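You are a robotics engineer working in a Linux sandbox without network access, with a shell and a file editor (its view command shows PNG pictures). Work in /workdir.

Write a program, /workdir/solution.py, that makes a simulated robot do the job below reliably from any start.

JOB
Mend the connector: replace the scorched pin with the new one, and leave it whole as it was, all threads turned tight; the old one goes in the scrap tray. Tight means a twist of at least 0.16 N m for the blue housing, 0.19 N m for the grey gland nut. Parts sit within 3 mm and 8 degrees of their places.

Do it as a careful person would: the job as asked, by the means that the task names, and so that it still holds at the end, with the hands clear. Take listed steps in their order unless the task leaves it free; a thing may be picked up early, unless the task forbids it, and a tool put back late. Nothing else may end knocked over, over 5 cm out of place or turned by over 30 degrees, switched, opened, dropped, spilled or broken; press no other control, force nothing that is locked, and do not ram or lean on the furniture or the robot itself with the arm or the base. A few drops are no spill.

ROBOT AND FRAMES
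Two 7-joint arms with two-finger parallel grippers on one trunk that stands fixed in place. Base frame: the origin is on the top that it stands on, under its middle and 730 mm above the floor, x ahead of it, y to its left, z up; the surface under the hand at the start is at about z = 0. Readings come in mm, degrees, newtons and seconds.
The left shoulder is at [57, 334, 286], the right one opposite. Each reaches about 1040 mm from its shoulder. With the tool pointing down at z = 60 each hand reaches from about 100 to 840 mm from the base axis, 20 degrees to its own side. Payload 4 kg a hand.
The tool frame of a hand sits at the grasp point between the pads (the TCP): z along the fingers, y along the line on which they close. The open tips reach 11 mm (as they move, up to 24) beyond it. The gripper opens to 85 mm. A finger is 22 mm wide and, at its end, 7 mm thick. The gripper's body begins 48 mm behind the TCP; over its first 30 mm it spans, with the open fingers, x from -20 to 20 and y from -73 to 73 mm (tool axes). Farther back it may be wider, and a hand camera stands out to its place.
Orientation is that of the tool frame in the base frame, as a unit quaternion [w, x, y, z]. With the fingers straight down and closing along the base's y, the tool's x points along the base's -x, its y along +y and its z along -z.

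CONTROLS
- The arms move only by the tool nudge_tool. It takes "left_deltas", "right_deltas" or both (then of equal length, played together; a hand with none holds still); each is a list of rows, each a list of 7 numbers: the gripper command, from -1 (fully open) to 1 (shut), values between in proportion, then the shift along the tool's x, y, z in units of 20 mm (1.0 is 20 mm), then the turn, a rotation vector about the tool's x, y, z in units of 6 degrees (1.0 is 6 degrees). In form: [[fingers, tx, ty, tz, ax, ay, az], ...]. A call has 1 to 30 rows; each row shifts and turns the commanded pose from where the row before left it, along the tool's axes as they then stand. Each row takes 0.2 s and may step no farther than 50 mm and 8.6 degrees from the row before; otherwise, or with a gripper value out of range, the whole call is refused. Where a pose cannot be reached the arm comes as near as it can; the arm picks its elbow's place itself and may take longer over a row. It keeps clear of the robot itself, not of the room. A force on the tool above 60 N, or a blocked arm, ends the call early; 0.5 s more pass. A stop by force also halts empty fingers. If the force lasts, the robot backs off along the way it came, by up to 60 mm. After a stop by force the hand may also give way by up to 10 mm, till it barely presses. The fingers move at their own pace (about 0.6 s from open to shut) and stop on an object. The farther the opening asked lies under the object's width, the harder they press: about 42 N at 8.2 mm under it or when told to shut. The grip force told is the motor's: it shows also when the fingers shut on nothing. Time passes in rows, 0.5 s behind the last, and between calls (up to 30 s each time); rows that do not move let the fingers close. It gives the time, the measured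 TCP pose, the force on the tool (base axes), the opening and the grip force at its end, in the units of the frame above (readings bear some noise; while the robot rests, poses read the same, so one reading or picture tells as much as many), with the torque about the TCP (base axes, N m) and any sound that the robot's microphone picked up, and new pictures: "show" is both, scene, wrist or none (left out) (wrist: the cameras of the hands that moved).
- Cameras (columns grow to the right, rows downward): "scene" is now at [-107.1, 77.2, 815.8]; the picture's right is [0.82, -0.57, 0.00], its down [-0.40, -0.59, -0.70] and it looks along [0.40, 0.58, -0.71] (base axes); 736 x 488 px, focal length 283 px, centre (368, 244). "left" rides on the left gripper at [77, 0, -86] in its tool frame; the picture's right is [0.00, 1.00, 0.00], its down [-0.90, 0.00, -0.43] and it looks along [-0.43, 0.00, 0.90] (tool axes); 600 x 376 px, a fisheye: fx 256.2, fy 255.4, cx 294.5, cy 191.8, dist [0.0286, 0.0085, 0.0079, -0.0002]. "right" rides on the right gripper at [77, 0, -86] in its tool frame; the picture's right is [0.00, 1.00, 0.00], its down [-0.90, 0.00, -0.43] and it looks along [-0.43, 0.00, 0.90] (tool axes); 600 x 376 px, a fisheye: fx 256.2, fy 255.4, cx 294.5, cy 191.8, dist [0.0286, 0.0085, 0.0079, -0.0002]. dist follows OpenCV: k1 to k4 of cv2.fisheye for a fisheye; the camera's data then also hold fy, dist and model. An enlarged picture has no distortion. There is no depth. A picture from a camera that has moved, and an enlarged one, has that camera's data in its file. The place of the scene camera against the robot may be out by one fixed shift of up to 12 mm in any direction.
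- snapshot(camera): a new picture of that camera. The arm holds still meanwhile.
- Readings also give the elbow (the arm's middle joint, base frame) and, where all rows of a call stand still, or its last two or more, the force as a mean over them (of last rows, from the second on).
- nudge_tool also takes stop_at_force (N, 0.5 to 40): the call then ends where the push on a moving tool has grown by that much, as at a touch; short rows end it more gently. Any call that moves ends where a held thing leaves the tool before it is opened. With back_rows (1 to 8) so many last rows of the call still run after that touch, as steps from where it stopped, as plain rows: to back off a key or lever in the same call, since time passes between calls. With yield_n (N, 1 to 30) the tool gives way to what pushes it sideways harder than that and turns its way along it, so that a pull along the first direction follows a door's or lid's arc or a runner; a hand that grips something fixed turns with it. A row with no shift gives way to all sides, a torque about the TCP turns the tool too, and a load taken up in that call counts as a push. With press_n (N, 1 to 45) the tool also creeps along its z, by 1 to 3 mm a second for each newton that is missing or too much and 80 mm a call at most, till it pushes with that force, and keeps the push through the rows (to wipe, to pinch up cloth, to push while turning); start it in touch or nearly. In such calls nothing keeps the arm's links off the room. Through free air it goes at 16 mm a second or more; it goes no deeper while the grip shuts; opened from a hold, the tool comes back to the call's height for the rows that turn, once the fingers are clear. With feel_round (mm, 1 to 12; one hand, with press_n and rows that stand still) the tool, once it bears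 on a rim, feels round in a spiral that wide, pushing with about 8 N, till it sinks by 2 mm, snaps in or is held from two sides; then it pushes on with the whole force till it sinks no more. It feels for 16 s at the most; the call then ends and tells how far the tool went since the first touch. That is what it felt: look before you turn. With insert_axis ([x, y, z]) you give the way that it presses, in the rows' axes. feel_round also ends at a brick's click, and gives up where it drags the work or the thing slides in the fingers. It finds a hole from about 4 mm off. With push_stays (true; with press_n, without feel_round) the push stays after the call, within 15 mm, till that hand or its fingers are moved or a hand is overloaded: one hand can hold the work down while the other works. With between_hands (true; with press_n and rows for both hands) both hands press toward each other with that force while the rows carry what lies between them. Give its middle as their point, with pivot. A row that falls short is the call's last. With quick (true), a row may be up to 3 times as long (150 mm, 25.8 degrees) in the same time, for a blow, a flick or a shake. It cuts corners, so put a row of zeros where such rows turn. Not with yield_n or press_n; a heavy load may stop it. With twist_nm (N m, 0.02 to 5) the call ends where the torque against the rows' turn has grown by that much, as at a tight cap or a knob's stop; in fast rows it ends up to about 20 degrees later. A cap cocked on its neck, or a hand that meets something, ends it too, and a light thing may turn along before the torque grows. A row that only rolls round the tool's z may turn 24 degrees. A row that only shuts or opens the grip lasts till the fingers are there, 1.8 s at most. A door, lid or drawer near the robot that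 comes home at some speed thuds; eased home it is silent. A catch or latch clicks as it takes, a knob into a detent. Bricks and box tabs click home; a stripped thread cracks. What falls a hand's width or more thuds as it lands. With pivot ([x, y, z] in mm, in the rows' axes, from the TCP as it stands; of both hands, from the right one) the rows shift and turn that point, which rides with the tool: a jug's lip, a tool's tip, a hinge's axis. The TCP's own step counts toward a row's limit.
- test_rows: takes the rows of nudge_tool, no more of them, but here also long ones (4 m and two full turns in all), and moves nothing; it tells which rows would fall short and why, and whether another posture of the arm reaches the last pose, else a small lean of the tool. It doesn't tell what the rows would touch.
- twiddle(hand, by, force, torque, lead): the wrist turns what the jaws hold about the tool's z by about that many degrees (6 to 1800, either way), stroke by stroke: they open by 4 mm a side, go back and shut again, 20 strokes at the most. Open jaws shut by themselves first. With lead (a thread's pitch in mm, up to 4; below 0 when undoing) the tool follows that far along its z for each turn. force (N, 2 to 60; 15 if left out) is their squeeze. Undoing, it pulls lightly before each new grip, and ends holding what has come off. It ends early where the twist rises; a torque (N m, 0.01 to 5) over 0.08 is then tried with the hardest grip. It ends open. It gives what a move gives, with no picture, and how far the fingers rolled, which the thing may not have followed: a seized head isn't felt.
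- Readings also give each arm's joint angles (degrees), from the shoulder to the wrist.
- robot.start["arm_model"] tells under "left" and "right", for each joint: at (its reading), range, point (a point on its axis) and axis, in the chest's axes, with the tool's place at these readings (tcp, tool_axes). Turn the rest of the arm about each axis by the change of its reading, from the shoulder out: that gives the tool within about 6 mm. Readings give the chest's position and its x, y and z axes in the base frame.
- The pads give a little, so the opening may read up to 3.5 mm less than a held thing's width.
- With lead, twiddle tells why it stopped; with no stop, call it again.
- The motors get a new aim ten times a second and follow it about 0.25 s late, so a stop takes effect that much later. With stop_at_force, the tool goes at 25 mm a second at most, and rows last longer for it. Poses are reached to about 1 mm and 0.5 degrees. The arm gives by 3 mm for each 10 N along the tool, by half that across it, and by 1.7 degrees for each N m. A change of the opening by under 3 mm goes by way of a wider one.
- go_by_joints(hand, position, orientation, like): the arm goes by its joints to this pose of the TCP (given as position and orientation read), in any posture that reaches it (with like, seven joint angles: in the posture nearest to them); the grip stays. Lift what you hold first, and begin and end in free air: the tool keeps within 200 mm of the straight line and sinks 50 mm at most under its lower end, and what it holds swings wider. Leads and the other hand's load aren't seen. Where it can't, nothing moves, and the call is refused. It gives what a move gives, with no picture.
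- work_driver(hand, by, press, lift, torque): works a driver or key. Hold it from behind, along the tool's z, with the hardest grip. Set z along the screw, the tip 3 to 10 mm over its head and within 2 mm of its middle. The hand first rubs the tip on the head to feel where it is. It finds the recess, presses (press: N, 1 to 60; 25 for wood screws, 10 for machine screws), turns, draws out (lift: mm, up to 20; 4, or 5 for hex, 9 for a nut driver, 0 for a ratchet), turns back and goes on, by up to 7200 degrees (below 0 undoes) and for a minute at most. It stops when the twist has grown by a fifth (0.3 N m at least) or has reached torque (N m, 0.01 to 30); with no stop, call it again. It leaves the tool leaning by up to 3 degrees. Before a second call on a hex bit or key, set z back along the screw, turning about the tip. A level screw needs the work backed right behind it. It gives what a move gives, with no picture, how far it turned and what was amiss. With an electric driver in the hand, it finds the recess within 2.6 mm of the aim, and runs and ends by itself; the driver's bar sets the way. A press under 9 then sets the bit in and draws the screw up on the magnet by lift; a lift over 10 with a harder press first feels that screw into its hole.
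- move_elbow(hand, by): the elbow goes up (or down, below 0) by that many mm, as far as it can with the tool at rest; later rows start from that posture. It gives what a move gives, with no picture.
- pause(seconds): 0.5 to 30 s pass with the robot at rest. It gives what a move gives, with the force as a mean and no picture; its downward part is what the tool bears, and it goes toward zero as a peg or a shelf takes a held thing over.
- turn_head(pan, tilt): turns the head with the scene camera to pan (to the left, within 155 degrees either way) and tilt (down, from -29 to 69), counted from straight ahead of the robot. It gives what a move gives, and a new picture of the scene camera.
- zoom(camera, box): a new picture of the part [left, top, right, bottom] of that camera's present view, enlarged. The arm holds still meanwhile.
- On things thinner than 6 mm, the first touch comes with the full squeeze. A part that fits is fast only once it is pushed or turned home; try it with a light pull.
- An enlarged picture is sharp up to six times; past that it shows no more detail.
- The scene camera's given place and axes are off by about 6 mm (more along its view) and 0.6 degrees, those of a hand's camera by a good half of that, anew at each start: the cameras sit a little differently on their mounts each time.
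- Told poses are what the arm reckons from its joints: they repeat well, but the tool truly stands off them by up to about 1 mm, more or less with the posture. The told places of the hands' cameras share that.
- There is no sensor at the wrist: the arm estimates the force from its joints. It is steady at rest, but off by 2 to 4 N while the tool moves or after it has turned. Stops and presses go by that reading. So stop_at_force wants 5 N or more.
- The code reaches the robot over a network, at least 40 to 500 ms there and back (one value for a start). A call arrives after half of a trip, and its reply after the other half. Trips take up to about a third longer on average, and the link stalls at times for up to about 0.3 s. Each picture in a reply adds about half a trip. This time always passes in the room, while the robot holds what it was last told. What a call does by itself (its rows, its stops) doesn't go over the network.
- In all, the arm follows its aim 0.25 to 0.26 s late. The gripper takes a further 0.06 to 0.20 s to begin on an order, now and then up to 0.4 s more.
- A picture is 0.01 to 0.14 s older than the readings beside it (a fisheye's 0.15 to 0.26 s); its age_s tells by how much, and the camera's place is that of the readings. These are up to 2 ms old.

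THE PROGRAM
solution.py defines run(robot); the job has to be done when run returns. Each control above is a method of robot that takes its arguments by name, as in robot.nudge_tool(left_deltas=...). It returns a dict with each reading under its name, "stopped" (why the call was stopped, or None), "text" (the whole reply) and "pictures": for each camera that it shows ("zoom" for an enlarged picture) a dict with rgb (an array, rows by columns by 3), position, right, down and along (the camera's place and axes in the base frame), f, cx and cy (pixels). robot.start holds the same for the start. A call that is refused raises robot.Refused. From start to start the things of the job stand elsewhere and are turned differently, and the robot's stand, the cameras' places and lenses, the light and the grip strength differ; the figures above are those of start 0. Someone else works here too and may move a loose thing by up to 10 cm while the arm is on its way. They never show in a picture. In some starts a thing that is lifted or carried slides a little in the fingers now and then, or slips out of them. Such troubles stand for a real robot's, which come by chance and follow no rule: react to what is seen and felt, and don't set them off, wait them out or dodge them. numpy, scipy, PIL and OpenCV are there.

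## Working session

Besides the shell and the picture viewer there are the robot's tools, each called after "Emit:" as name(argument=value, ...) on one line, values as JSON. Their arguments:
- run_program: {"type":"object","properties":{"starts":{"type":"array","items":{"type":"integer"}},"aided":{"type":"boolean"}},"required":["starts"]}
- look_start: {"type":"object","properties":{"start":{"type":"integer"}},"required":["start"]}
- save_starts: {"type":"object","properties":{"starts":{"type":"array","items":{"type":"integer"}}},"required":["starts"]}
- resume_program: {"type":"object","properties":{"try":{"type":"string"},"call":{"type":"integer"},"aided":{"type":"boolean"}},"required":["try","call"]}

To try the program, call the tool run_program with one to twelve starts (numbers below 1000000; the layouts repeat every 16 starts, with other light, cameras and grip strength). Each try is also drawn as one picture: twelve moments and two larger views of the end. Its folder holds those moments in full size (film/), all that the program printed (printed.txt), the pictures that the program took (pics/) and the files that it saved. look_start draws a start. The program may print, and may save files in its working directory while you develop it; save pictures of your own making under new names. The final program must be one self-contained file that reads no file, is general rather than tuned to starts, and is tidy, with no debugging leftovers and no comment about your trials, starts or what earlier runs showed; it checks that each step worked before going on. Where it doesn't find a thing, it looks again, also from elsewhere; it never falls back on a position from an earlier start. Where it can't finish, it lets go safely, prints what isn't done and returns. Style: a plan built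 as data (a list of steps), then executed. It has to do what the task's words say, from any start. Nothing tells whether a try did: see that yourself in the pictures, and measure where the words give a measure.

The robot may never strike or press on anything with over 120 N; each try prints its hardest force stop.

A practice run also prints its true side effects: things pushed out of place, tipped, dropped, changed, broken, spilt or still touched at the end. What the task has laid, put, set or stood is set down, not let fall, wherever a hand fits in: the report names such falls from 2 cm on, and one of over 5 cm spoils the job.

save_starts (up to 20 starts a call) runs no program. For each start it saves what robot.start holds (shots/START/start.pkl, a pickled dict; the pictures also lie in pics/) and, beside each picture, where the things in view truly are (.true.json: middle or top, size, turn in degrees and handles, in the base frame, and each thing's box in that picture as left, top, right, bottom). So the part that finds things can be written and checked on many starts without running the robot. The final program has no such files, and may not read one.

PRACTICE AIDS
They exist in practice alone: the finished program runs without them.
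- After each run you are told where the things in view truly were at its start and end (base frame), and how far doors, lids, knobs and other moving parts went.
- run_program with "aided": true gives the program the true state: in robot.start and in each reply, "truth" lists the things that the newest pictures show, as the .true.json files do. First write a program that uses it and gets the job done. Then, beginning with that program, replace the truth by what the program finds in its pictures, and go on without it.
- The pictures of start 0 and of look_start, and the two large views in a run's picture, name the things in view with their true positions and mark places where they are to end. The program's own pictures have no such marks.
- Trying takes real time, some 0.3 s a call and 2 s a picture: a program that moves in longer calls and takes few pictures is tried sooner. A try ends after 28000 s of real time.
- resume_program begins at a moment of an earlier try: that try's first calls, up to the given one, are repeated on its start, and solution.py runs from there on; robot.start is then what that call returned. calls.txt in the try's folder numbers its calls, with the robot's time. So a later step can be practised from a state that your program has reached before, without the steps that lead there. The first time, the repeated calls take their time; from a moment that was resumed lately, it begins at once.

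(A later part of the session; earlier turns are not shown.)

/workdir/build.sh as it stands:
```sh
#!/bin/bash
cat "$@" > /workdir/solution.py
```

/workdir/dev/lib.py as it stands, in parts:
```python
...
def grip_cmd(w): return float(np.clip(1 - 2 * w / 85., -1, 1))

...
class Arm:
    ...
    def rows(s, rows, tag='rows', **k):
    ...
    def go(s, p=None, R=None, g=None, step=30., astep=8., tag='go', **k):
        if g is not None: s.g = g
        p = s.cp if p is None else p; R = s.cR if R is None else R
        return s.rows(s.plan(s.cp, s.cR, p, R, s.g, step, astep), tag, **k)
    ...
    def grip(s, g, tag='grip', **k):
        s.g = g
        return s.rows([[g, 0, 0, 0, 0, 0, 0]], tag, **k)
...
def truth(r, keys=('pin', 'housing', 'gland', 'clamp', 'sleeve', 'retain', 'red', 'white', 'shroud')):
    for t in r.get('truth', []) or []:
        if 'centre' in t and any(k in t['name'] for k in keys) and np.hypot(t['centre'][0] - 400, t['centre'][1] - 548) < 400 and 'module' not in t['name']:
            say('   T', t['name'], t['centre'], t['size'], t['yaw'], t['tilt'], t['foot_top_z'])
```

Emit:
run_program(starts=[0,2,3,4,5,6], aided=true)

```text
start 0: the program ran to its end; ended at 387 s after 210 calls; force stops 0; side effects: none; picture: runs/013_start0/film.png
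truly, at the start (base frame, mm): new pin middle [354.0, 495.0, 43.0], turned -135.0 degrees; blue shroud middle [399.0, 619.0, 49.0], turned -135.0 degrees; blue housing middle [400.0, 619.0, 105.0], turned -135.0 degrees; grey gland nut middle [400.0, 619.0, 143.0], turned -135.0 degrees; scrap top [251.0, 541.0, 14.0], turned -135.0 degrees; switch bar leaflet middle [513.0, -32.0, 133.0], turned -135.0 degrees; white face plate middle [332.0, -7.0, 15.0], turned -135.0 degrees; frame rest middle [410.0, 71.0, 5.0], turned -135.0 degrees; grey back box middle [347.0, 134.0, 13.0], turned -135.0 degrees; black grid middle [488.0, 148.0, 15.0], turned -135.0 degrees; cream dimmer knob middle [247.0, 0.0, 8.0], turned -135.0 degrees; red rocker middle [209.0, 39.0, 6.0], turned -135.0 degrees; scrap tray middle [251.0, 541.0, 21.0], turned -135.0 degrees; orange lens middle [205.0, -42.0, 7.0], turned -135.0 degrees; blue rocker middle [166.0, -4.0, 6.0], turned -135.0 degrees; red switch module middle [481.0, 254.0, 13.0], turned -135.0 degrees
truly, at the end (base frame, mm): black cord clamp middle [400.0, 618.0, 119.0], turned -136.0 degrees; blue shroud middle [400.0, 619.0, 49.0], turned -136.0 degrees; blue housing middle [400.0, 619.0, 105.0], turned -137.0 degrees; grey gland nut middle [400.0, 619.0, 143.0], turned -137.0 degrees; scorched pin middle [254.0, 551.0, 19.0], turned -143.0 degrees; scrap top [251.0, 541.0, 14.0], turned -135.0 degrees; steel holder middle [400.0, 619.0, 28.0], turned -136.0 degrees; repair work board middle [400.0, 619.0, 20.0], turned -135.0 degrees; black skirt ring middle [509.0, 502.0, 14.0], turned -135.0 degrees; switch bar leaflet middle [513.0, -32.0, 133.0], turned -135.0 degrees; scrap tray middle [251.0, 541.0, 21.0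], turned -135.0 degrees; brass lamp shell middle [460.0, 452.0, 13.0], turned -135.0 degrees; white face plate middle [332.0, -7.0, 15.0], turned -135.0 degrees; frame rest middle [410.0, 71.0, 5.0], turned -135.0 degrees; grey back box middle [347.0, 134.0, 13.0], turned -135.0 degrees; blue switch module middle [417.0, 403.0, 13.0], turned -135.0 degrees

start 2: the program ran to its end; ended at 373 s after 212 calls; force stops 0; side effects: none; picture: runs/013_start2/film.png
truly, at the start (base frame, mm): new pin middle [354.0, 495.0, 43.0], turned -135.0 degrees; blue shroud middle [399.0, 619.0, 49.0], turned -135.0 degrees; blue housing middle [400.0, 619.0, 105.0], turned -135.0 degrees; grey gland nut middle [400.0, 619.0, 143.0], turned -135.0 degrees; scrap top [251.0, 541.0, 14.0], turned -135.0 degrees; switch bar leaflet middle [513.0, -32.0, 133.0], turned -135.0 degrees; frame rest middle [410.0, 71.0, 5.0], turned -135.0 degrees; white face plate middle [332.0, -7.0, 15.0], turned -135.0 degrees; black grid middle [488.0, 148.0, 15.0], turned -135.0 degrees; steel holder middle [400.0, 619.0, 28.0], turned -135.0 degrees; grey back box middle [347.0, 134.0, 13.0], turned -135.0 degrees; scrap tray middle [251.0, 541.0, 21.0], turned -135.0 degrees; repair work board middle [400.0, 619.0, 20.0], turned -135.0 degrees; brass lamp shell middle [460.0, 452.0, 13.0], turned -135.0 degrees; blue switch module middle [417.0, 403.0, 13.0], turned -135.0 degrees; black skirt ring middle [509.0, 502.0, 14.0], turned -135.0 degrees
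truly, at the end (base frame, mm): black cord clamp middle [399.0, 618.0, 119.0], turned -137.0 degrees; blue shroud middle [399.0, 619.0, 49.0], turned -137.0 degrees; blue housing middle [399.0, 618.0, 105.0], turned 43.0 degrees; grey gland nut middle [399.0, 618.0, 143.0], turned 43.0 degrees; scorched pin middle [249.0, 542.0, 19.0], turned 51.0 degrees; scrap top [251.0, 541.0, 14.0], turned -135.0 degrees; steel holder middle [399.0, 618.0, 28.0], turned -137.0 degrees; repair work board middle [400.0, 619.0, 20.0], turned -135.0 degrees; black skirt ring middle [509.0, 502.0, 14.0], turned -135.0 degrees; switch bar leaflet middle [513.0, -32.0, 133.0], turned -135.0 degrees; scrap tray middle [251.0, 541.0, 21.0], turned -135.0 degrees; brass lamp shell middle [460.0, 452.0, 13.0], turned -135.0 degrees; blue switch module middle [417.0, 403.0, 13.0], turned -135.0 degrees; black skirt ring middle [562.0, 449.0, 14.0], turned -135.0 degrees; brass lamp shell middle [513.0, 399.0, 13.0], turned -135.0 degrees; white outlet module middle [375.0, 361.0, 11.0], turned -135.0 degrees

start 3: the program crashed; ended at 187 s after 99 calls; force stops 19, the hardest at 87 N; side effects: sp housing is still touched; sp nut is still touched; picture: runs/013_start3/film.png
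truly, at the start (base frame, mm): new pin middle [354.0, 424.0, 43.0], turned -135.0 degrees; black cord clamp middle [400.0, 548.0, 119.0], turned -135.0 degrees; blue shroud middle [399.0, 548.0, 49.0], turned -135.0 degrees; blue housing middle [400.0, 548.0, 105.0], turned -135.0 degrees; grey gland nut middle [400.0, 548.0, 143.0], turned -135.0 degrees; scrap top [251.0, 470.0, 14.0], turned -135.0 degrees; switch bar leaflet middle [513.0, -103.0, 133.0], turned -135.0 degrees; grey back box middle [346.0, 64.0, 13.0], turned -135.0 degrees; frame rest middle [410.0, 0.0, 5.0], turned -135.0 degrees; black grid middle [488.0, 78.0, 15.0], turned -135.0 degrees; steel holder middle [400.0, 548.0, 28.0], turned -135.0 degrees; black skirt ring middle [509.0, 431.0, 14.0], turned -135.0 degrees; white face plate middle [332.0, -78.0, 15.0], turned -135.0 degrees; brass lamp shell middle [460.0, 382.0, 13.0], turned -135.0 degrees; repair work board middle [400.0, 548.0, 20.0], turned -135.0 degrees; blue switch module middle [417.0, 332.0, 13.0], turned -135.0 degrees
truly, at the end (base frame, mm): new pin middle [354.0, 424.0, 43.0], turned -135.0 degrees; blue shroud middle [529.0, 588.0, 35.0], turned -134.0 degrees; blue housing middle [529.0, 588.0, 97.0], turned -120.0 degrees; grey gland nut middle [529.0, 588.0, 135.0], turned -120.0 degrees; scrap top [252.0, 471.0, 14.0], turned -135.0 degrees; steel holder middle [400.0, 545.0, 28.0], turned -121.0 degrees; repair work board middle [400.0, 548.0, 20.0], turned -135.0 degrees; black skirt ring middle [509.0, 431.0, 14.0], turned -135.0 degrees; wooden lamp base middle [690.0, 541.0, 17.0], turned -135.0 degrees; black skirt ring middle [562.0, 378.0, 14.0], turned -135.0 degrees; brass lamp shell middle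 [460.0, 382.0, 13.0], turned -135.0 degrees; blue fuse middle [704.0, 392.0, 14.0], turned -135.0 degrees; brass lamp shell middle [513.0, 329.0, 13.0], turned -135.0 degrees; yellow fuse middle [739.0, 428.0, 14.0], turned -135.0 degrees; fuse rest middle [704.0, 392.0, 7.0], turned -135.0 degrees; red fuse middle [668.0, 357.0, 14.0], turned -135.0 degrees
Traceback (most recent call last):
  File "solution.py", line 169, in run
    pick('scorched pin', 104, R2, 22, 140)
    ~~~~^^^^^^^^^^^^^^^^^^^^^^^^^^^^^^^^^^
  File "solution.py", line 151, in pick
    a.go(np.r_[a.cp[:2], max(zt, a.cp[2])]); a.go(pos(n) + [0, 0, zt], R, g=grip_cmd(w)); look('pre ' + n)
                                                  ~~~^^^
  File "solution.py", line 145, in pos
    def pos(n): return np.array([*W[n]['centre'][:2], 0.])
                                  ~^^^
KeyError: 'scorched pin'

start 4: the program ran to its end; ended at 407 s after 207 calls; force stops 0; side effects: none; picture: runs/013_start4/film.png
truly, at the start (base frame, mm): new pin middle [354.0, 424.0, 43.0], turned -135.0 degrees; black cord clamp middle [400.0, 548.0, 119.0], turned -135.0 degrees; blue shroud middle [399.0, 548.0, 49.0], turned -135.0 degrees; blue housing middle [400.0, 548.0, 105.0], turned -135.0 degrees; grey gland nut middle [400.0, 548.0, 143.0], turned -135.0 degrees; scrap top [251.0, 470.0, 14.0], turned -135.0 degrees; switch bar leaflet middle [513.0, -103.0, 133.0], turned -135.0 degrees; grey back box middle [346.0, 64.0, 13.0], turned -135.0 degrees; frame rest middle [410.0, 0.0, 5.0], turned -135.0 degrees; black grid middle [488.0, 78.0, 15.0], turned -135.0 degrees; white face plate middle [332.0, -78.0, 15.0], turned -135.0 degrees; steel holder middle [400.0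, 548.0, 28.0], turned -135.0 degrees; repair work board middle [400.0, 548.0, 20.0], turned -135.0 degrees; black skirt ring middle [509.0, 431.0, 14.0], turned -135.0 degrees; cream dimmer knob middle [247.0, -71.0, 8.0], turned -135.0 degrees; red switch module middle [481.0, 184.0, 13.0], turned -135.0 degrees
truly, at the end (base frame, mm): black cord clamp middle [400.0, 548.0, 119.0], turned -137.0 degrees; blue shroud middle [399.0, 548.0, 49.0], turned -137.0 degrees; blue housing middle [399.0, 548.0, 105.0], turned -138.0 degrees; grey gland nut middle [399.0, 548.0, 143.0], turned -138.0 degrees; scorched pin middle [246.0, 471.0, 19.0], turned 49.0 degrees; scrap top [251.0, 470.0, 14.0], turned -135.0 degrees; steel holder middle [399.0, 548.0, 28.0], turned -137.0 degrees; repair work board middle [400.0, 548.0, 20.0], turned -135.0 degrees; black skirt ring middle [509.0, 431.0, 14.0], turned -135.0 degrees; scrap tray middle [251.0, 470.0, 21.0], turned -135.0 degrees; brass lamp shell middle [460.0, 382.0, 13.0], turned -135.0 degrees; switch bar leaflet middle [513.0, -103.0, 133.0], turned -135.0 degrees; grey back box middle [346.0, 64.0, 13.0], turned -135.0 degrees; blue switch module middle [417.0, 332.0, 13.0], turned -135.0 degrees; frame rest middle [410.0, 0.0, 5.0], turned -135.0 degrees; black skirt ring middle [562.0, 378.0, 14.0], turned -135.0 degrees

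start 5: the program crashed; ended at 183 s after 95 calls; force stops 26, the hardest at 100 N; side effects: sp housing is still touched; sp nut is still touched; picture: runs/013_start5/film.png
truly, at the start (base frame, mm): new pin middle [354.0, 424.0, 43.0], turned -135.0 degrees; black cord clamp middle [400.0, 548.0, 119.0], turned -135.0 degrees; blue shroud middle [399.0, 548.0, 49.0], turned -135.0 degrees; blue housing middle [400.0, 548.0, 105.0], turned -135.0 degrees; grey gland nut middle [400.0, 548.0, 143.0], turned -135.0 degrees; scrap top [251.0, 470.0, 14.0], turned -135.0 degrees; switch bar leaflet middle [513.0, -103.0, 133.0], turned -135.0 degrees; grey back box middle [346.0, 64.0, 13.0], turned -135.0 degrees; frame rest middle [410.0, 0.0, 5.0], turned -135.0 degrees; white face plate middle [332.0, -78.0, 15.0], turned -135.0 degrees; black grid middle [488.0, 78.0, 15.0], turned -135.0 degrees; steel holder middle [400.0, 548.0, 28.0], turned -135.0 degrees; cream dimmer knob middle [247.0, -71.0, 8.0], turned -135.0 degrees; repair work board middle [400.0, 548.0, 20.0], turned -135.0 degrees; red rocker middle [209.0, -32.0, 6.0], turned -135.0 degrees; black skirt ring middle [509.0, 431.0, 14.0], turned -135.0 degrees
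truly, at the end (base frame, mm): new pin middle [354.0, 425.0, 43.0], turned -135.0 degrees; blue shroud middle [522.0, 588.0, 35.0], turned -149.0 degrees; blue housing middle [523.0, 589.0, 98.0], turned -120.0 degrees; grey gland nut middle [523.0, 589.0, 136.0], turned -120.0 degrees; scrap top [252.0, 471.0, 14.0], turned -135.0 degrees; steel holder middle [399.0, 547.0, 28.0], turned -128.0 degrees; repair work board middle [401.0, 549.0, 20.0], turned -135.0 degrees; black skirt ring middle [509.0, 431.0, 14.0], turned -135.0 degrees; wooden lamp base middle [689.0, 541.0, 17.0], turned -135.0 degrees; black skirt ring middle [562.0, 378.0, 14.0], turned -135.0 degrees; brass lamp shell middle [460.0, 382.0, 13.0], turned -135.0 degrees; switch bar leaflet middle [513.0, -103.0, 133.0], turned -135.0 degrees; frame rest middle [410.0, 0.0, 5.0], turned -135.0 degrees; grey back box middle [346.0, 64.0, 13.0], turned -135.0 degrees; white face plate middle [332.0, -78.0, 15.0], turned -135.0 degrees; brass lamp shell middle [513.0, 329.0, 13.0], turned -135.0 degrees
Traceback (most recent call last):
  File "solution.py", line 169, in run
    pick('scorched pin', 104, R2, 22, 140)
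    ~~~~^^^^^^^^^^^^^^^^^^^^^^^^^^^^^^^^^^
  File "solution.py", line 151, in pick
    a.go(np.r_[a.cp[:2], max(zt, a.cp[2])]); a.go(pos(n) + [0, 0, zt], R, g=grip_cmd(w)); look('pre ' + n)
                                                  ~~~^^^
  File "solution.py", line 145, in pos
    def pos(n): return np.array([*W[n]['centre'][:2], 0.])
                                  ~^^^
KeyError: 'scorched pin'

start 6: the program ran to its end; ended at 400 s after 210 calls; force stops 0; side effects: none; picture: runs/013_start6/film.png
truly, at the start (base frame, mm): new pin middle [354.0, 424.0, 43.0], turned -135.0 degrees; black cord clamp middle [400.0, 548.0, 119.0], turned -135.0 degrees; blue shroud middle [399.0, 548.0, 49.0], turned -135.0 degrees; blue housing middle [400.0, 548.0, 105.0], turned -135.0 degrees; grey gland nut middle [400.0, 548.0, 143.0], turned -135.0 degrees; scrap top [251.0, 470.0, 14.0], turned -135.0 degrees; grey back box middle [346.0, 64.0, 13.0], turned -135.0 degrees; switch bar leaflet middle [513.0, -103.0, 133.0], turned -135.0 degrees; frame rest middle [410.0, 0.0, 5.0], turned -135.0 degrees; black grid middle [488.0, 78.0, 15.0], turned -135.0 degrees; white face plate middle [332.0, -78.0, 15.0], turned -135.0 degrees; red switch module middle [481.0, 184.0, 13.0], turned -135.0 degrees; cream dimmer knob middle [247.0, -71.0, 8.0], turned -135.0 degrees; steel holder middle [400.0, 548.0, 28.0], turned -135.0 degrees; grey dimmer module middle [428.0, 237.0, 14.0], turned -135.0 degrees; red rocker middle [209.0, -32.0, 6.0], turned -135.0 degrees
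truly, at the end (base frame, mm): red pin keeper middle [400.0, 547.0, 92.0], turned -136.0 degrees; white liner middle [400.0, 547.0, 98.0], turned -146.0 degrees; black cord clamp middle [401.0, 547.0, 119.0], turned -148.0 degrees; blue shroud middle [399.0, 548.0, 49.0], turned -135.0 degrees; blue housing middle [560.0, 673.0, 49.0], turned 37.0 degrees; grey gland nut middle [560.0, 673.0, 87.0], turned 37.0 degrees; scorched pin middle [250.0, 474.0, 19.0], turned 150.0 degrees; scrap top [251.0, 470.0, 14.0], turned -135.0 degrees; steel holder middle [400.0, 548.0, 28.0], turned -135.0 degrees; repair work board middle [400.0, 548.0, 20.0], turned -135.0 degrees; grey back box middle [346.0, 64.0, 13.0], turned -135.0 degrees; black skirt ring middle [509.0, 431.0, 14.0], turned -135.0 degrees; switch bar leaflet middle [513.0, -103.0, 133.0], turned -135.0 degrees; scrap tray middle [251.0, 470.0, 21.0], turned -135.0 degrees; frame rest middle [410.0, 0.0, 5.0], turned -135.0 degrees; black grid middle [488.0, 78.0, 15.0], turned -135.0 degrees
```

```bash
cd /workdir; for s in 0 2 3 4 5 6; do echo "== $s"; grep -A1 '^\[twiddle' runs/013_start$s/log.txt | grep -v '^--' | cut -c1-200; done; echo; head -30 runs/013_start3/log.txt | cut -c1-170 | tail -16; echo;  grep -E '^   T|dz|\[grip |>>' runs/013_start6/log.txt | grep -v -E 'gland|stopped in row' | cut -c1-140
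```

```text
== 0
[twiddle] t=95.0 p=[398.8, 619.0, 141.3] yaw=75.0 tilt=[-0.3  0.5] f=[-0.3, 0.9, 1.8] mz=-0.02 w=54.9 gf=41.7 j7=-169.8 STOP
     >> fingers rolled: -930.0 | strokes: 6 | stopped: it has come off its thread and is still held
[twiddle] t=369.8 p=[399.6, 618.7, 123.7] yaw=97.5 tilt=[-0.6  0.2] f=[0.5, 0.3, 2.8] mz=0.03 w=68.5 gf=0.1 j7=101.8 STOP
     >> fingers rolled: 721.0 | strokes: 6 | stopped: the twist at the wrist rose to the torque asked for
[twiddle] t=384.2 p=[399.5, 619.3, 159.6] yaw=86.9 tilt=[-0.3  0.2] f=[0.1, -0.5, 2.1] mz=-0.21 w=52.1 gf=0.0 j7=113.4 STOP
     >> fingers rolled: 2.0 | strokes: 2 | stopped: the twist at the wrist rose to the torque asked for
== 2
[twiddle] t=72.4 p=[399.1, 618.6, 135.4] yaw=75.0 tilt=[ 0.2 -0. ] f=[0.4, -4.5, -2.5] mz=0.24 w=54.8 gf=42.7 j7=-170.3 STOP
     >> fingers rolled: -750.0 | strokes: 5 | stopped: it has come off its thread and is still held
[twiddle] t=356.0 p=[399.2, 619.1, 125.6] yaw=98.1 tilt=[ 0.3 -0.1] f=[0.6, -1.7, -1.0] mz=0.05 w=68.8 gf=0.1 j7=102.0 STOP
     >> fingers rolled: 721.0 | strokes: 6 | stopped: the twist at the wrist rose to the torque asked for
[twiddle] t=370.8 p=[399.1, 619.4, 159.0] yaw=86.7 tilt=[ 0.4 -0.3] f=[-0.5, -1.8, -0.5] mz=0.07 w=52.0 gf=0.0 j7=113.7 STOP
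     >> fingers rolled: 2.0 | strokes: 2 | stopped: the twist at the wrist rose to the torque asked for
== 3
[twiddle] t=94.3 p=[399.3, 548.5, 132.3] yaw=-76.4 tilt=[0.3 0.8] f=[-1.5, -0.9, -1.9] mz=-0.04 w=68.3 gf=0.1 j7=-49.2 STOP
     >> fingers rolled: -768.0 | strokes: 7 | stopped: the twist at the wrist rose to the torque asked for
== 4
[twiddle] t=89.8 p=[399.7, 547.3, 137.7] yaw=74.7 tilt=[0.2 0.3] f=[5.4, -1.8, -4.0] mz=-0.15 w=54.7 gf=34.5 j7=-171.4 STOP
     >> fingers rolled: -930.0 | strokes: 6 | stopped: it has come off its thread and is still held
[twiddle] t=388.7 p=[399.5, 548.0, 125.1] yaw=101.4 tilt=[0.6 0.1] f=[1.9, 0.6, 1.1] mz=0.04 w=68.7 gf=0.0 j7=89.5 STOP
     >> fingers rolled: 706.0 | strokes: 6 | stopped: the twist at the wrist rose to the torque asked for
[twiddle] t=403.8 p=[399.6, 547.9, 159.3] yaw=87.6 tilt=[0.6 0.4] f=[2.3, 1.1, 0.3] mz=-0.13 w=51.9 gf=0.0 j7=103.5 STOP
     >> fingers rolled: 2.0 | strokes: 2 | stopped: the twist at the wrist rose to the torque asked for
== 5
[twiddle] t=94.3 p=[399.0, 548.1, 132.5] yaw=-85.2 tilt=[0.4 0.1] f=[2.9, -4.5, -0.8] mz=-0.1 w=68.5 gf=0.1 j7=-39.8 STOP
     >> fingers rolled: -758.0 | strokes: 7 | stopped: the twist at the wrist rose to the torque asked for
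== 6
[twiddle] t=81.3 p=[399.2, 547.6, 134.3] yaw=75.2 tilt=[-0.9  0.8] f=[-1.8, -2.6, 2.1] mz=0.05 w=54.9 gf=40.3 j7=-172.0 STOP
     >> fingers rolled: -750.0 | strokes: 5 | stopped: it has come off its thread and is still held
[twiddle] t=392.4 p=[401.3, 548.5, 152.6] yaw=170.5 tilt=[ 0. -0.] f=[0.3, 0.9, 1.1] mz=-0.02 w=0.0 gf=33.1 j7=30.4 STOP
     >> fingers rolled: 230.0 | strokes: 3 | stopped: the grip shut on nothing
[twiddle] t=396.3 p=[401.0, 548.4, 158.9] yaw=170.5 tilt=[ 0. -0.] f=[-1.3, 0.6, -2.1] mz=-0.17 w=0.0 gf=32.6 j7=30.7 STOP
     >> fingers rolled: 0.0 | strokes: 0 | stopped: the jaws are shut, and hold nothing

   T undone grey gland nut [401.0, 545.0, 149.0] -92.0 0 rel [ -3.6   1.  -16.7]
   T undone steel holder [401.0, 545.0, 28.0] -121.0 0 rel [-5.000e+00 -1.000e-01  1.043e+02]
[go] t=96.6 p=[399.1, 549.0, 195.4] yaw=-76.4 tilt=[0.2 0.7] f=[-1.8, -1.4, -3.4] mz=-0.04 w=53.0 gf=43.5 j7=-54.1
     >> heard: pop
   T up blue shroud [401.0, 546.0, 110.0] -121.0 0 rel [-4.3  0.5 85.4]
   T up blue housing [401.0, 546.0, 172.0] -92.0 0 rel [-3.6  1.  23.4]
   T up grey gland nut [401.0, 546.0, 210.0] -92.0 0 rel [ -3.2   1.2 -14.6]
   T up steel holder [399.0, 544.0, 28.0] -121.0 0 rel [ -6.6  -2.4 167.3]
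[go] t=99.1 p=[399.1, 548.8, 195.0] yaw=-30.2 tilt=[-0.2 -0.3] f=[0.7, 0.1, -3.1] mz=-0.16 w=53.0 gf=43.4 j7=-93.4
[go] t=101.7 p=[399.3, 549.0, 194.8] yaw=-135.1 tilt=[0. 0.] f=[-3.0, -3.0, -3.7] mz=-0.02 w=53.0 gf=43.5 j7=-21.8
[lift] t=102.5 p=[399.3, 548.9, 194.8] yaw=-135.0 tilt=[-0.1 -0. ] f=[-2.8, -3.0, -3.5] mz=-0.01 w=53.0 gf=43.2 j7=-21.9
   T lifted blue shroud [397.0, 546.0, 109.0] -179.0 1 rel [-3.5  0.5 85.8]
   T lifted blue housing [398.0, 546.0, 171.0] -150.0 1 rel [-2.9  1.1 23.8]
   T lifted grey gland nut [399.0, 547.0, 209.0] -150.0 1 rel [ -1.6   1.1 -14.2]
[go] t=103.5 p=[399.3, 548.9, 194.8] yaw=-135.0 tilt=[-0.1 -0. ] f=[-3.0, -3.1, -3.6] mz=-0.02 w=53.0 gf=43.7 j7=-21.9
[carry] t=106.1 p=[563.8, 667.1, 194.6] yaw=-135.1 tilt=[-0.1 -0. ] f=[-3.8, -3.0, -3.6] mz=0.02 w=53.0 gf=43.7 j7=-18.6

[grip blue housing] t=21.5 p=[399.8, 548.6, 124.3] yaw=-135.0 tilt=[0.2 0.2] f=[2.8, 4.8, -1.5] mz=-0.09 w=54.9 gf=40.7 j7=-26.5
     >> fingers rolled: -750.0 | strokes: 5 | stopped: it has come off its thread and is still held
   T undone blue housing [400.0, 548.0, 116.0] -105.0 0 rel [-0.4 -1.  18.3]
   T up blue housing [400.0, 548.0, 177.0] -105.0 0 rel [-0.2 -0.3 19.3]
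   T lifted blue housing [400.0, 547.0, 177.0] 41.0 1 rel [-0.5  0.4 18.7]
   T carried blue housing [563.0, 668.0, 176.0] 41.0 0 rel [-0.6  0.5 19.5]
   T above blue housing [562.0, 667.0, 69.0] 41.0 0 rel [-1.5  0.5 18.8]
     dz housing 0.2
   T released blue housing [563.0, 668.0, 49.0] 41.0 0 rel [-0.   0.5 19. ]
[grip white liner] t=125.0 p=[400.1, 548.0, 112.0] yaw=-135.0 tilt=[-0.2  0.3] f=[0.6, -1.5, -1.4] mz=-0.04 w=41.6 gf=40.5 j7=-14.8
   T lifted white liner [400.0, 548.0, 136.0] -135.0 0 rel [ 0.1 -0.1 13.9]
   T lifted black cord clamp [400.0, 548.0, 157.0] -135.0 0 rel [-0.  -0.2 -7.1]
   T carried white liner [450.0, 675.0, 136.0] -135.0 0 rel [-0.3  0.7 13.6]
   T carried black cord clamp [450.0, 675.0, 156.0] -135.0 0 rel [-0.4  0.6 -6.4]
   T above white liner [450.0, 675.0, 45.0] -135.0 0 rel [ 0.4  0.6 13.9]
   T above black cord clamp [450.0, 675.0, 66.0] -135.0 0 rel [ 0.4  0.6 -7.1]
     dz liner -0.3
   T released white liner [450.0, 675.0, 25.0] -135.0 0 rel [-0.6  0.4 13.6]
   T released black cord clamp [450.0, 675.0, 46.0] -135.0 0 rel [-0.6  0.4 -7.4]
[grip red pin keeper] t=161.5 p=[400.0, 547.6, 120.5] yaw=-104.8 tilt=[0. 0.] f=[-1.4, -1.1, 1.4] mz=0.1 w=9.9 gf=40.9 j7=-38.7
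   T lifted red pin keeper [400.0, 548.0, 117.0] -135.0 1 rel [ 0.4  0.1 28.1]
   T carried red pin keeper [521.0, 590.0, 116.0] -135.0 1 rel [-0.3  0.5 28.4]
   T above red pin keeper [520.0, 590.0, 43.0] -135.0 1 rel [-0.3  0.2 28.7]
     dz keeper 0.2
   T released red pin keeper [520.0, 591.0, 24.0] -135.0 0 rel [ 0.   0.1 28.1]
[grip scorched pin] t=192.3 p=[403.0, 560.4, 103.7] yaw=-105.3 tilt=[0. 0.] f=[-0.3, -1.4, -0.2] mz=-0.12 w=8.8 gf=40.8 j7=-36.1
   T lifted scorched pin [403.0, 560.0, 114.0] -135.0 0 rel [ 0.   0.1 40.5]
   T carried scorched pin [251.0, 470.0, 123.0] -165.0 1 rel [ 0.9  0.7 40.6]
   T tray scorched pin [250.0, 470.0, 36.0] 83.0 63 rel [ 1.7  0.1 41.1]
   T released scorched pin [250.0, 474.0, 19.0] 150.0 86 rel [  3.4  -2.9 144.7]
[grip new pin] t=235.3 p=[353.6, 424.0, 84.1] yaw=-104.8 tilt=[ 0.1 -0.1] f=[-1.7, -1.4, 0.8] mz=-0.05 w=8.8 gf=40.7 j7=-64.8
   T lifted new pin [354.0, 424.0, 103.0] -135.0 0 rel [ 0.3  0.3 41. ]
   T carried new pin [404.0, 561.0, 114.0] -135.0 0 rel [ 0.4  0.2 41.3]
   T above new pin [404.0, 560.0, 111.0] -135.0 0 rel [-0.5  0.6 41.7]
     dz pin 0.4
   T released new pin [403.0, 561.0, 63.0] -135.0 0 rel [ 0.3 -0.7 41.3]
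[grip red pin keeper] t=272.8 p=[520.2, 590.9, 52.8] yaw=-105.2 tilt=[ 0.2 -0. ] f=[-0.7, 1.3, -2.0] mz=0.01 w=9.9 gf=40.8 j7=-48.8
   T lifted red pin keeper [520.0, 591.0, 83.0] -135.0 0 rel [-0.1 -0.6 29.6]
   T carried red pin keeper [400.0, 548.0, 117.0] -135.0 0 rel [-0.4  0.6 29. ]
   T above red pin keeper [399.0, 548.0, 111.0] -134.0 0 rel [-0.1 -0.7 29.4]
     dz keeper 0.8
   T released red pin keeper [400.0, 548.0, 92.0] -135.0 0 rel [-0.  -0.3 28.7]
[grip white liner] t=308.7 p=[450.0, 675.0, 39.2] yaw=-134.8 tilt=[0.1 0. ] f=[0.6, 1.4, 2.0] mz=0.03 w=41.6 gf=40.4 j7=-11.7
   T lifted white liner [450.0, 675.0, 85.0] -135.0 0 rel [ 0.3  0.1 14.7]
   T lifted black cord clamp [450.0, 675.0, 106.0] -135.0 0 rel [ 0.3  0.1 -6.3]
   T carried white liner [400.0, 547.0, 136.0] -135.0 0 rel [ 0.1  0.1 13.7]
   T carried black cord clamp [400.0, 547.0, 156.0] -135.0 0 rel [ 0.2  0.1 -6.3]
   T above white liner [400.0, 547.0, 117.0] -135.0 0 rel [-0.5  0.5 14.2]
   T above black cord clamp [400.0, 547.0, 138.0] -135.0 0 rel [-0.5  0.5 -6.8]
     dz liner 0.2
   T released white liner [401.0, 547.0, 98.0] -135.0 0 rel [ 0.   0.7 14.2]
   T released black cord clamp [401.0, 547.0, 119.0] -135.0 0 rel [-0.   0.7 -6.8]
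[grip blue housing] t=340.6 p=[563.1, 667.8, 68.3] yaw=-134.8 tilt=[-0.1 -0.1] f=[0.8, 1.0, 0.1] mz=-0.03 w=54.9 gf=40.3 j7=-16.7
   T lifted blue housing [560.0, 673.0, 49.0] 37.0 0 rel [ 1.6 -6.1 79.9]
     dz housing 22.1
     >> fingers rolled: 230.0 | strokes: 3 | stopped: the grip shut on nothing
   T tight white liner [400.0, 547.0, 98.0] -146.0 0 rel [-1.   1.7 54.6]
   T tight black cord clamp [401.0, 547.0, 119.0] -148.0 0 rel [-0.   1.5 33.6]
     >> fingers rolled: 0.0 | strokes: 0 | stopped: the jaws are shut, and hold nothing
```

```bash
cd /workdir; grep -A6 '^\[grip blue housing\] t=340' runs/013_start6/log.txt | cut -c1-170; head -12 runs/013_start3/log.txt | cut -c1-150 | tail -5; head -20 runs/013_start3/calls.txt | tr '\n' ';'
cat > dev/e1.py <<'EOF'
def run(robot):
    a = Arm(robot)
    def look():
        r = robot.snapshot(camera='left'); truth(r, ('housing', 'shroud'))
    def turn(deg, dz, step=8., **k):
        n = int(math.ceil(abs(deg) / step))
        a.rows([[a.g, 0, 0, dz / n / 20, 0, 0, deg / n / 6]] * n, f'turn {deg}', **k)
    a.grip(grip_cmd(68))
    turn(130, 0, 20)
    for i in range(2):
        a.grip(1)
        turn(-270, -2.25, twist_nm=.5); look()
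        a.grip(grip_cmd(68))
        turn(270, 0, 20)
    a.grip(1)
    turn(-150, -1.25, twist_nm=.5); look()
    for i in range(8):
        turn(-15, -.125, 4, twist_nm=.4); look()
EOF
./build.sh dev/lib.py dev/e1.py
```

```text
[grip blue housing] t=340.6 p=[563.1, 667.8, 68.3] yaw=-134.8 tilt=[-0.1 -0.1] f=[0.8, 1.0, 0.1] mz=-0.03 w=54.9 gf=40.3 j7=-16.7
[lift] t=344.5 p=[562.9, 667.6, 128.9] yaw=-134.8 tilt=[ 0.3 -0. ] f=[-0.7, 2.1, 1.2] mz=-0.14 w=0.0 gf=31.9 j7=-16.0 STOP
     >> stopped in row 10 (left hand): the held thing left the tool; the commanded pose is now the measured one
   T lifted blue housing [560.0, 673.0, 49.0] 37.0 0 rel [ 1.6 -6.1 79.9]
   T lifted grey gland nut [560.0, 673.0, 87.0] 37.0 0 rel [ 1.7 -6.  41.9]
[go] t=347.1 p=[562.8, 667.9, 195.0] yaw=-134.8 tilt=[ 0.3 -0. ] f=[1.4, 0.6, -0.9] mz=-0.25 w=0.0 gf=32.0 j7=-15.2
[carry] t=350.0 p=[399.8, 548.8, 194.8] yaw=-135.0 tilt=[ 0.3 -0. ] f=[0.1, 3.3, 1.1] mz=-0.13 w=0.0 gf=31.9 j7=-16.6
[settle] t=12.7 p=[400.7, 548.5, 124.4] yaw=-135.0 tilt=[0. 0.] f=[-3.0, -2.4, -1.8] mz=-0.03 w=80.2 gf=0.1 j7=-19.6
[settle] t=13.7 p=[399.9, 547.7, 124.2] yaw=-135.0 tilt=[0. 0.] f=[-2.6, -1.4, -0.6] mz=-0.03 w=80.2 gf=0.0 j7=-19.6
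[grip blue housing] t=15.2 p=[399.1, 548.3, 124.6] yaw=-135.0 tilt=[-0.2  0.2] f=[-4.6, 0.7, 0.5] mz=-0.13 w=54.7 gf=43.7 j7=-19.7
[twiddle] t=94.3 p=[399.3, 548.5, 132.3] yaw=-76.4 tilt=[0.3 0.8] f=[-1.5, -0.9, -1.9] mz=-0.04 w=68.3 gf=0.1 j7=-49.2 STOP
     >> fingers rolled: -768.0 | strokes: 7 | stopped: the twist at the wrist rose to the torque asked for
1 2.8 s nudge_tool;2 5.1 s nudge_tool;3 5.2 s snapshot;4 6.0 s nudge_tool;5 7.6 s nudge_tool;6 7.7 s snapshot;7 8.6 s nudge_tool;8 10.2 s nudge_tool;9 10.3 s snapshot;10 11.7 s nudge_tool;11 12.7 s nudge_tool;12 13.7 s nudge_tool;13 15.2 s nudge_tool;14 15.3 s snapshot;15 94.3 s twiddle;16 94.4 s snapshot;17 96.6 s nudge_tool;18 96.7 s snapshot;19 99.1 s nudge_tool;20 101.7 s nudge_tool;
```

Emit:
resume_program(try="013_start3", call=13, aided=true)

```text
start 3: the program ran to its end; ended at 73 s after 33 calls; force stops 0; side effects: sp housing is still touched; picture: runs/014_start3/film.png
truly, at the start (base frame, mm): new pin middle [354.0, 424.0, 43.0], turned -135.0 degrees; black cord clamp middle [400.0, 548.0, 119.0], turned -135.0 degrees; blue shroud middle [399.0, 548.0, 49.0], turned -135.0 degrees; blue housing middle [400.0, 548.0, 105.0], turned -135.0 degrees; grey gland nut middle [400.0, 548.0, 143.0], turned -135.0 degrees; scrap top [251.0, 470.0, 14.0], turned -135.0 degrees; switch bar leaflet middle [513.0, -103.0, 133.0], turned -135.0 degrees; grey back box middle [346.0, 64.0, 13.0], turned -135.0 degrees; frame rest middle [410.0, 0.0, 5.0], turned -135.0 degrees; black grid middle [488.0, 78.0, 15.0], turned -135.0 degrees; steel holder middle [400.0, 548.0, 28.0], turned -135.0 degrees; black skirt ring middle [509.0, 431.0, 14.0], turned -135.0 degrees;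 white face plate middle [332.0, -78.0, 15.0], turned -135.0 degrees; brass lamp shell middle [460.0, 382.0, 13.0], turned -135.0 degrees; repair work board middle [400.0, 548.0, 20.0], turned -135.0 degrees; blue switch module middle [417.0, 332.0, 13.0], turned -135.0 degrees
truly, at the end (base frame, mm): new pin middle [354.0, 424.0, 43.0], turned -135.0 degrees; blue shroud middle [400.0, 548.0, 49.0], turned -135.0 degrees; blue housing middle [401.0, 548.0, 111.0], turned -43.0 degrees; grey gland nut middle [401.0, 548.0, 149.0], turned -43.0 degrees; scrap top [252.0, 470.0, 14.0], turned -135.0 degrees; steel holder middle [400.0, 548.0, 28.0], turned -135.0 degrees; repair work board middle [400.0, 548.0, 20.0], turned -135.0 degrees; black skirt ring middle [509.0, 431.0, 14.0], turned -135.0 degrees; scrap tray middle [252.0, 470.0, 21.0], turned -135.0 degrees; brass lamp shell middle [460.0, 382.0, 13.0], turned -135.0 degrees; blue switch module middle [417.0, 332.0, 13.0], turned -135.0 degrees; black skirt ring middle [562.0, 378.0, 14.0], turned -135.0 degrees; brass lamp shell middle [513.0, 329.0, 13.0], turned -135.0 degrees; white outlet module middle [375.0, 290.0, 11.0], turned -135.0 degrees; black pilot module middle [470.0, 279.0, 14.0], turned -135.0 degrees; wooden lamp base middle [690.0, 541.0, 17.0], turned -135.0 degrees
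```

```bash
cd /workdir; cat runs/014_start3/log.txt | sed -e 's/\[5[0-9.]*, 5[0-9.]*, [0-9.]*\]//' | cut -c1-150
```

```text
[grip] t=16.2 p=[399.9, 547.3, 123.6] yaw=-135.0 tilt=[-0.2  0.2] f=[-3.3, -1.4, -1.2] mz=-0.17 w=68.0 gf=0.1 j7=-19.9
[turn 130] t=18.5 p=[400.1, 547.5, 123.8] yaw=94.8 tilt=[0.1 0.1] f=[-1.9, -3.4, -0.8] mz=0.1 w=68.0 gf=0.0 j7=65.1
[grip] t=20.2 p=[399.0, 547.9, 123.9] yaw=94.6 tilt=[-0.1  0.1] f=[-5.9, -2.3, 0.4] mz=-0.04 w=54.1 gf=44.1 j7=65.1
[turn -270] t=28.8 p=[398.7, 548.3, 126.2] yaw=-27.0 tilt=[-0.3  0.1] f=[0.0, 3.5, -1.0] mz=-0.17 w=54.1 gf=43.0 j7=-129.2
[turn -270] t=30.1 p=[398.7, 548.0, 126.5] yaw=5.0 tilt=[-0.2  0.1] f=[-2.8, 2.8, -1.3] mz=0.07 w=54.1 gf=42.8 j7=-156.0
   T blue shroud [400.0, 548.0, 49.0]  -135.0 0 [24.0, 74.0]
   T blue housing [400.0, 548.0, 108.0]  136.0 0 [69.0, 147.0]
[grip] t=31.7 p=[398.7, 548.0, 126.5] yaw=5.0 tilt=[-0.1  0.1] f=[0.4, 0.7, 0.4] mz=0.1 w=68.0 gf=0.1 j7=-155.9
[turn 270] t=36.1 p=[400.6, 548.0, 127.0] yaw=94.6 tilt=[ 0.2 -0.1] f=[-2.0, -1.7, -1.5] mz=0.14 w=68.0 gf=0.2 j7=53.0
[grip] t=37.8 p=[399.4, 547.8, 127.9] yaw=94.7 tilt=[-0.2  0.2] f=[-4.8, -0.5, 1.8] mz=0.11 w=54.1 gf=43.4 j7=52.9
[turn -270] t=44.4 p=[399.2, 548.3, 130.1] yaw=-26.7 tilt=[-0.2  0.1] f=[-2.9, 3.7, 2.4] mz=0.11 w=53.7 gf=42.6 j7=-155.4
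[turn -270] t=45.8 p=[399.2, 548.1, 130.5] yaw=4.9 tilt=[-0.1  0.2] f=[-3.0, 1.4, 0.2] mz=-0.09 w=53.7 gf=42.5 j7=-172.4
   T blue shroud [400.0, 548.0, 49.0]  -135.0 0 [24.0, 74.0]
   T blue housing [400.0, 548.0, 110.0]  47.0 0 [71.0, 149.0]
[grip] t=47.5 p=[399.2, 548.1, 130.5] yaw=4.9 tilt=[-0.   0.1] f=[1.0, 0.2, -0.6] mz=-0.09 w=67.7 gf=0.1 j7=-172.4
[turn 270] t=52.2 p=[400.0, 547.9, 130.8] yaw=94.6 tilt=[ 0.2 -0.1] f=[-3.8, -1.3, -2.0] mz=-0.12 w=67.7 gf=0.1 j7=55.6
[grip] t=54.0 p=[399.4, 547.8, 131.1] yaw=94.6 tilt=[ 0.  -0.2] f=[-4.8, -1.5, -3.0] mz=-0.14 w=53.7 gf=43.6 j7=55.6
[turn -150] t=60.8 p=[399.4, 548.3, 132.5] yaw=-115.1 tilt=[-0.1  0.4] f=[-0.7, 1.1, 2.0] mz=-0.24 w=53.7 gf=43.4 j7=-76.3
   T blue shroud [400.0, 548.0, 49.0]  -135.0 0 [24.0, 74.0]
   T blue housing [400.0, 548.0, 111.0]  -162.0 0 [72.0, 150.0]
[turn -15] t=62.3 p=[399.2, 548.3, 132.7] yaw=-100.2 tilt=[-0.1  0.3] f=[-0.6, 4.9, 1.1] mz=0.1 w=53.7 gf=43.3 j7=-88.7
   T blue shroud [400.0, 548.0, 49.0]  -135.0 0 [24.0, 74.0]
   T blue housing [400.0, 547.0, 111.0]  -147.0 0 [72.0, 150.0]
[turn -15] t=63.8 p=[399.6, 547.8, 133.0] yaw=-85.4 tilt=[-0.3  0.4] f=[-1.1, 2.7, 0.6] mz=0.1 w=53.7 gf=42.6 j7=-100.3
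   T blue shroud [400.0, 548.0, 49.0]  -135.0 0 [24.0, 74.0]
   T blue housing [400.0, 547.0, 111.0]  -132.0 0 [72.0, 151.0]
[turn -15] t=65.4 p=[399.3, 548.0, 132.9] yaw=-70.0 tilt=[-0.1  0.1] f=[-1.7, 1.2, 1.2] mz=-0.19 w=53.7 gf=42.7 j7=-112.6
   T blue shroud [400.0, 548.0, 49.0]  -135.0 0 [24.0, 74.0]
   T blue housing [400.0, 547.0, 111.0]  -117.0 0 [72.0, 150.0]
[turn -15] t=66.9 p=[399.7, 547.9, 132.9] yaw=-55.2 tilt=[-0.5  0.3] f=[-3.6, 3.8, 1.5] mz=0.13 w=53.7 gf=42.6 j7=-125.2
   T blue shroud [400.0, 548.0, 49.0]  -135.0 0 [24.0, 74.0]
   T blue housing [401.0, 547.0, 111.0]  -102.0 0 [72.0, 151.0]
[turn -15] t=68.5 p=[399.3, 547.8, 132.9] yaw=-40.4 tilt=[0.  0.4] f=[-1.4, 1.7, 0.2] mz=-0.02 w=53.7 gf=42.2 j7=-136.5
   T blue shroud [400.0, 548.0, 49.0]  -135.0 0 [24.0, 74.0]
   T blue housing [401.0, 547.0, 111.0]  -87.0 0 [72.0, 151.0]
[turn -15] t=70.0 p=[399.6, 547.9, 132.9] yaw=-25.5 tilt=[-0.3  0.2] f=[-3.2, -0.3, 0.0] mz=-0.1 w=53.7 gf=42.8 j7=-148.7
   T blue shroud [400.0, 548.0, 49.0]  -135.0 0 [24.0, 74.0]
   T blue housing [401.0, 547.0, 111.0]  -73.0 0 [72.0, 151.0]
[turn -15] t=71.5 p=[399.3, 547.7, 132.9] yaw=-10.4 tilt=[-0.1  0.4] f=[-2.2, 3.8, 1.2] mz=0.03 w=53.7 gf=42.7 j7=-161.3
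   T blue shroud [400.0, 548.0, 49.0]  -135.0 0 [24.0, 74.0]
   T blue housing [401.0, 547.0, 111.0]  -57.0 0 [72.0, 151.0]
[turn -15] t=73.1 p=[399.7, 548.0, 133.0] yaw=4.4 tilt=[-0.3  0.1] f=[-2.5, 0.3, -0.5] mz=-0.05 w=53.7 gf=42.7 j7=-168.5
   T blue shroud [400.0, 548.0, 49.0]  -135.0 0 [24.0, 74.0]
   T blue housing [401.0, 548.0, 111.0]  -43.0 0 [72.0, 151.0]
```

```bash
cd /workdir; cat > dev/e1.py <<'EOF'
def run(robot):
    a = Arm(robot)
    def look():
        r = robot.snapshot(camera='left'); truth(r, ('housing', 'shroud'))
    def turn(deg, dz, step=8., **k):
        n = int(math.ceil(abs(deg) / step))
        a.rows([[a.g, 0, 0, dz / n / 20, 0, 0, deg / n / 6]] * n, f'turn {deg}', **k)
    for i in range(8):
        a.go(a.cp + [0, 0, 1.5], tag='pull')
    look()
    a.go(a.cp - [0, 0, 14], step=2, stop_at_force=6, tag='down'); look()
    turn(150, 1.25, twist_nm=.3); look()
    for i in range(12):
        a.go(a.cp + [0, 0, 1.5], tag='pull')
    look()
EOF
./build.sh dev/lib.py dev/e1.py
```

```text
(no output)
```

Emit:
resume_program(try="014_start3", call=45, aided=true)

```text
start 3: the program ran to its end; ended at 96 s after 26 calls; force stops 0; side effects: sp housing is still touched; picture: runs/015_start3/film.png
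truly, at the start (base frame, mm): new pin middle [354.0, 424.0, 43.0], turned -135.0 degrees; black cord clamp middle [400.0, 548.0, 119.0], turned -135.0 degrees; blue shroud middle [399.0, 548.0, 49.0], turned -135.0 degrees; blue housing middle [400.0, 548.0, 105.0], turned -135.0 degrees; grey gland nut middle [400.0, 548.0, 143.0], turned -135.0 degrees; scrap top [251.0, 470.0, 14.0], turned -135.0 degrees; switch bar leaflet middle [513.0, -103.0, 133.0], turned -135.0 degrees; grey back box middle [346.0, 64.0, 13.0], turned -135.0 degrees; frame rest middle [410.0, 0.0, 5.0], turned -135.0 degrees; black grid middle [488.0, 78.0, 15.0], turned -135.0 degrees; steel holder middle [400.0, 548.0, 28.0], turned -135.0 degrees; black skirt ring middle [509.0, 431.0, 14.0], turned -135.0 degrees; white face plate middle [332.0, -78.0, 15.0], turned -135.0 degrees; brass lamp shell middle [460.0, 382.0, 13.0], turned -135.0 degrees; repair work board middle [400.0, 548.0, 20.0], turned -135.0 degrees; blue switch module middle [417.0, 332.0, 13.0], turned -135.0 degrees
truly, at the end (base frame, mm): new pin middle [354.0, 424.0, 43.0], turned -135.0 degrees; blue shroud middle [400.0, 546.0, 66.0], turned -135.0 degrees; blue housing middle [400.0, 547.0, 127.0], turned 168.0 degrees; grey gland nut middle [401.0, 547.0, 165.0], turned 168.0 degrees; scrap top [252.0, 470.0, 14.0], turned -135.0 degrees; steel holder middle [400.0, 546.0, 28.0], turned -135.0 degrees; repair work board middle [400.0, 548.0, 20.0], turned -135.0 degrees; black skirt ring middle [509.0, 431.0, 14.0], turned -135.0 degrees; scrap tray middle [252.0, 470.0, 21.0], turned -135.0 degrees; brass lamp shell middle [460.0, 382.0, 13.0], turned -135.0 degrees; blue switch module middle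 [417.0, 332.0, 13.0], turned -135.0 degrees; black skirt ring middle [562.0, 378.0, 14.0], turned -135.0 degrees; brass lamp shell middle [513.0, 329.0, 13.0], turned -135.0 degrees; white outlet module middle [375.0, 290.0, 11.0], turned -135.0 degrees; black pilot module middle [470.0, 279.0, 14.0], turned -135.0 degrees; wooden lamp base middle [690.0, 541.0, 17.0], turned -135.0 degrees
```

```bash
cd /workdir; cat runs/015_start3/log.txt | sed -e 's/\[5[0-9.]*, 5[0-9.]*, [0-9.]*\]//' -e 's/tilt=\[[^]]*\]//' | cut -c1-110
```

```text
[pull] t=73.9 p=[399.5, 547.9, 134.0] yaw=4.2  f=[-1.3, -0.1, -1.8] mz=-0.02 w=53.7 gf=42.6 j7=-167.2
[pull] t=74.7 p=[400.2, 548.0, 135.4] yaw=4.8  f=[-0.2, 0.5, -2.6] mz=0.06 w=53.7 gf=42.5 j7=-166.2
[pull] t=75.5 p=[400.0, 547.7, 136.6] yaw=4.7  f=[0.0, 0.7, -2.5] mz=0.07 w=53.7 gf=42.7 j7=-165.1
[pull] t=76.2 p=[399.7, 548.0, 139.2] yaw=4.8  f=[1.0, -1.1, -2.4] mz=0.16 w=53.7 gf=42.5 j7=-163.7
[pull] t=77.0 p=[399.9, 547.5, 139.6] yaw=4.8  f=[1.3, -0.8, -1.8] mz=0.18 w=53.7 gf=43.1 j7=-163.7
[pull] t=77.8 p=[399.9, 547.6, 141.7] yaw=4.8  f=[1.7, -1.4, -1.3] mz=0.14 w=53.7 gf=42.7 j7=-163.6
[pull] t=78.6 p=[399.8, 547.6, 143.2] yaw=4.8  f=[1.8, -0.8, -0.8] mz=0.11 w=53.7 gf=43.0 j7=-163.5
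[pull] t=79.4 p=[399.8, 547.8, 144.2] yaw=4.8  f=[1.5, -0.6, -1.2] mz=0.1 w=53.7 gf=42.9 j7=-163.4
   T blue shroud [400.0, 548.0, 49.0]  -135.0 0 [24.0, 74.0]
   T blue housing [401.0, 547.0, 123.0]  -42.0 0 [83.0, 162.0]
[down] t=81.9 p=[399.1, 547.8, 133.2] yaw=4.8  f=[-0.2, 0.1, 0.1] mz=0.02 w=53.7 gf=42.5 j7=-161.4 STOP
     >> stopped in row 7 (left hand): the force on the tool changed by as much as was asked; the commanded pos
   T blue shroud [400.0, 548.0, 49.0]  -135.0 0 [24.0, 74.0]
   T blue housing [400.0, 547.0, 111.0]  -42.0 0 [72.0, 150.0]
[turn 150] t=86.4 p=[399.7, 548.3, 131.7] yaw=-145.6  f=[-7.3, -1.7, -1.0] mz=-0.08 w=53.7 gf=42.9 j7=-39.0
   T blue shroud [400.0, 548.0, 49.0]  -135.0 0 [24.0, 74.0]
   T blue housing [400.0, 547.0, 110.0]  168.0 0 [71.0, 149.0]
[pull] t=87.4 p=[399.7, 548.2, 131.7] yaw=-145.4  f=[-7.3, 0.2, -2.7] mz=-0.07 w=53.7 gf=42.4 j7=-39.2
[pull] t=88.2 p=[399.6, 548.2, 131.7] yaw=-145.4  f=[-6.3, 0.5, -8.1] mz=-0.1 w=53.7 gf=42.0 j7=-39.1
[pull] t=89.0 p=[399.6, 548.2, 131.7] yaw=-145.4  f=[-5.0, -0.3, -12.1] mz=-0.03 w=53.7 gf=42.3 j7=-39.1
[pull] t=89.8 p=[399.7, 547.3, 131.6] yaw=-145.6  f=[-5.7, -0.3, -15.2] mz=-0.04 w=53.7 gf=42.1 j7=-39.1
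[pull] t=90.5 p=[400.9, 547.9, 138.9] yaw=-145.4  f=[-7.2, -1.0, -3.1] mz=-0.19 w=53.7 gf=42.5 j7=-38.2
     >> heard: pop
[pull] t=91.3 p=[399.9, 547.3, 139.0] yaw=-145.4  f=[-5.9, -1.1, -3.9] mz=-0.23 w=53.7 gf=42.5 j7=-38.2
[pull] t=92.1 p=[399.9, 547.3, 140.6] yaw=-145.4  f=[-5.9, -1.6, -3.9] mz=-0.21 w=53.7 gf=42.2 j7=-37.9
[pull] t=92.9 p=[399.9, 547.5, 142.5] yaw=-145.4  f=[-5.5, -1.8, -3.9] mz=-0.27 w=53.7 gf=42.3 j7=-37.7
[pull] t=93.7 p=[399.9, 547.6, 144.3] yaw=-145.4  f=[-5.2, -1.7, -3.6] mz=-0.24 w=53.7 gf=42.0 j7=-37.6
[pull] t=94.5 p=[399.9, 547.5, 145.7] yaw=-145.4  f=[-5.1, -1.8, -3.9] mz=-0.26 w=53.7 gf=43.1 j7=-37.4
[pull] t=95.3 p=[399.6, 547.7, 147.2] yaw=-145.4  f=[-5.1, -1.8, -4.1] mz=-0.28 w=53.7 gf=42.4 j7=-37.3
[pull] t=96.1 p=[399.8, 547.9, 148.5] yaw=-145.4  f=[-4.7, -1.2, -3.9] mz=-0.29 w=53.7 gf=42.6 j7=-37.1
   T blue shroud [400.0, 546.0, 66.0]  -135.0 1 [41.0, 92.0]
   T blue housing [400.0, 547.0, 127.0]  168.0 1 [88.0, 167.0]
```

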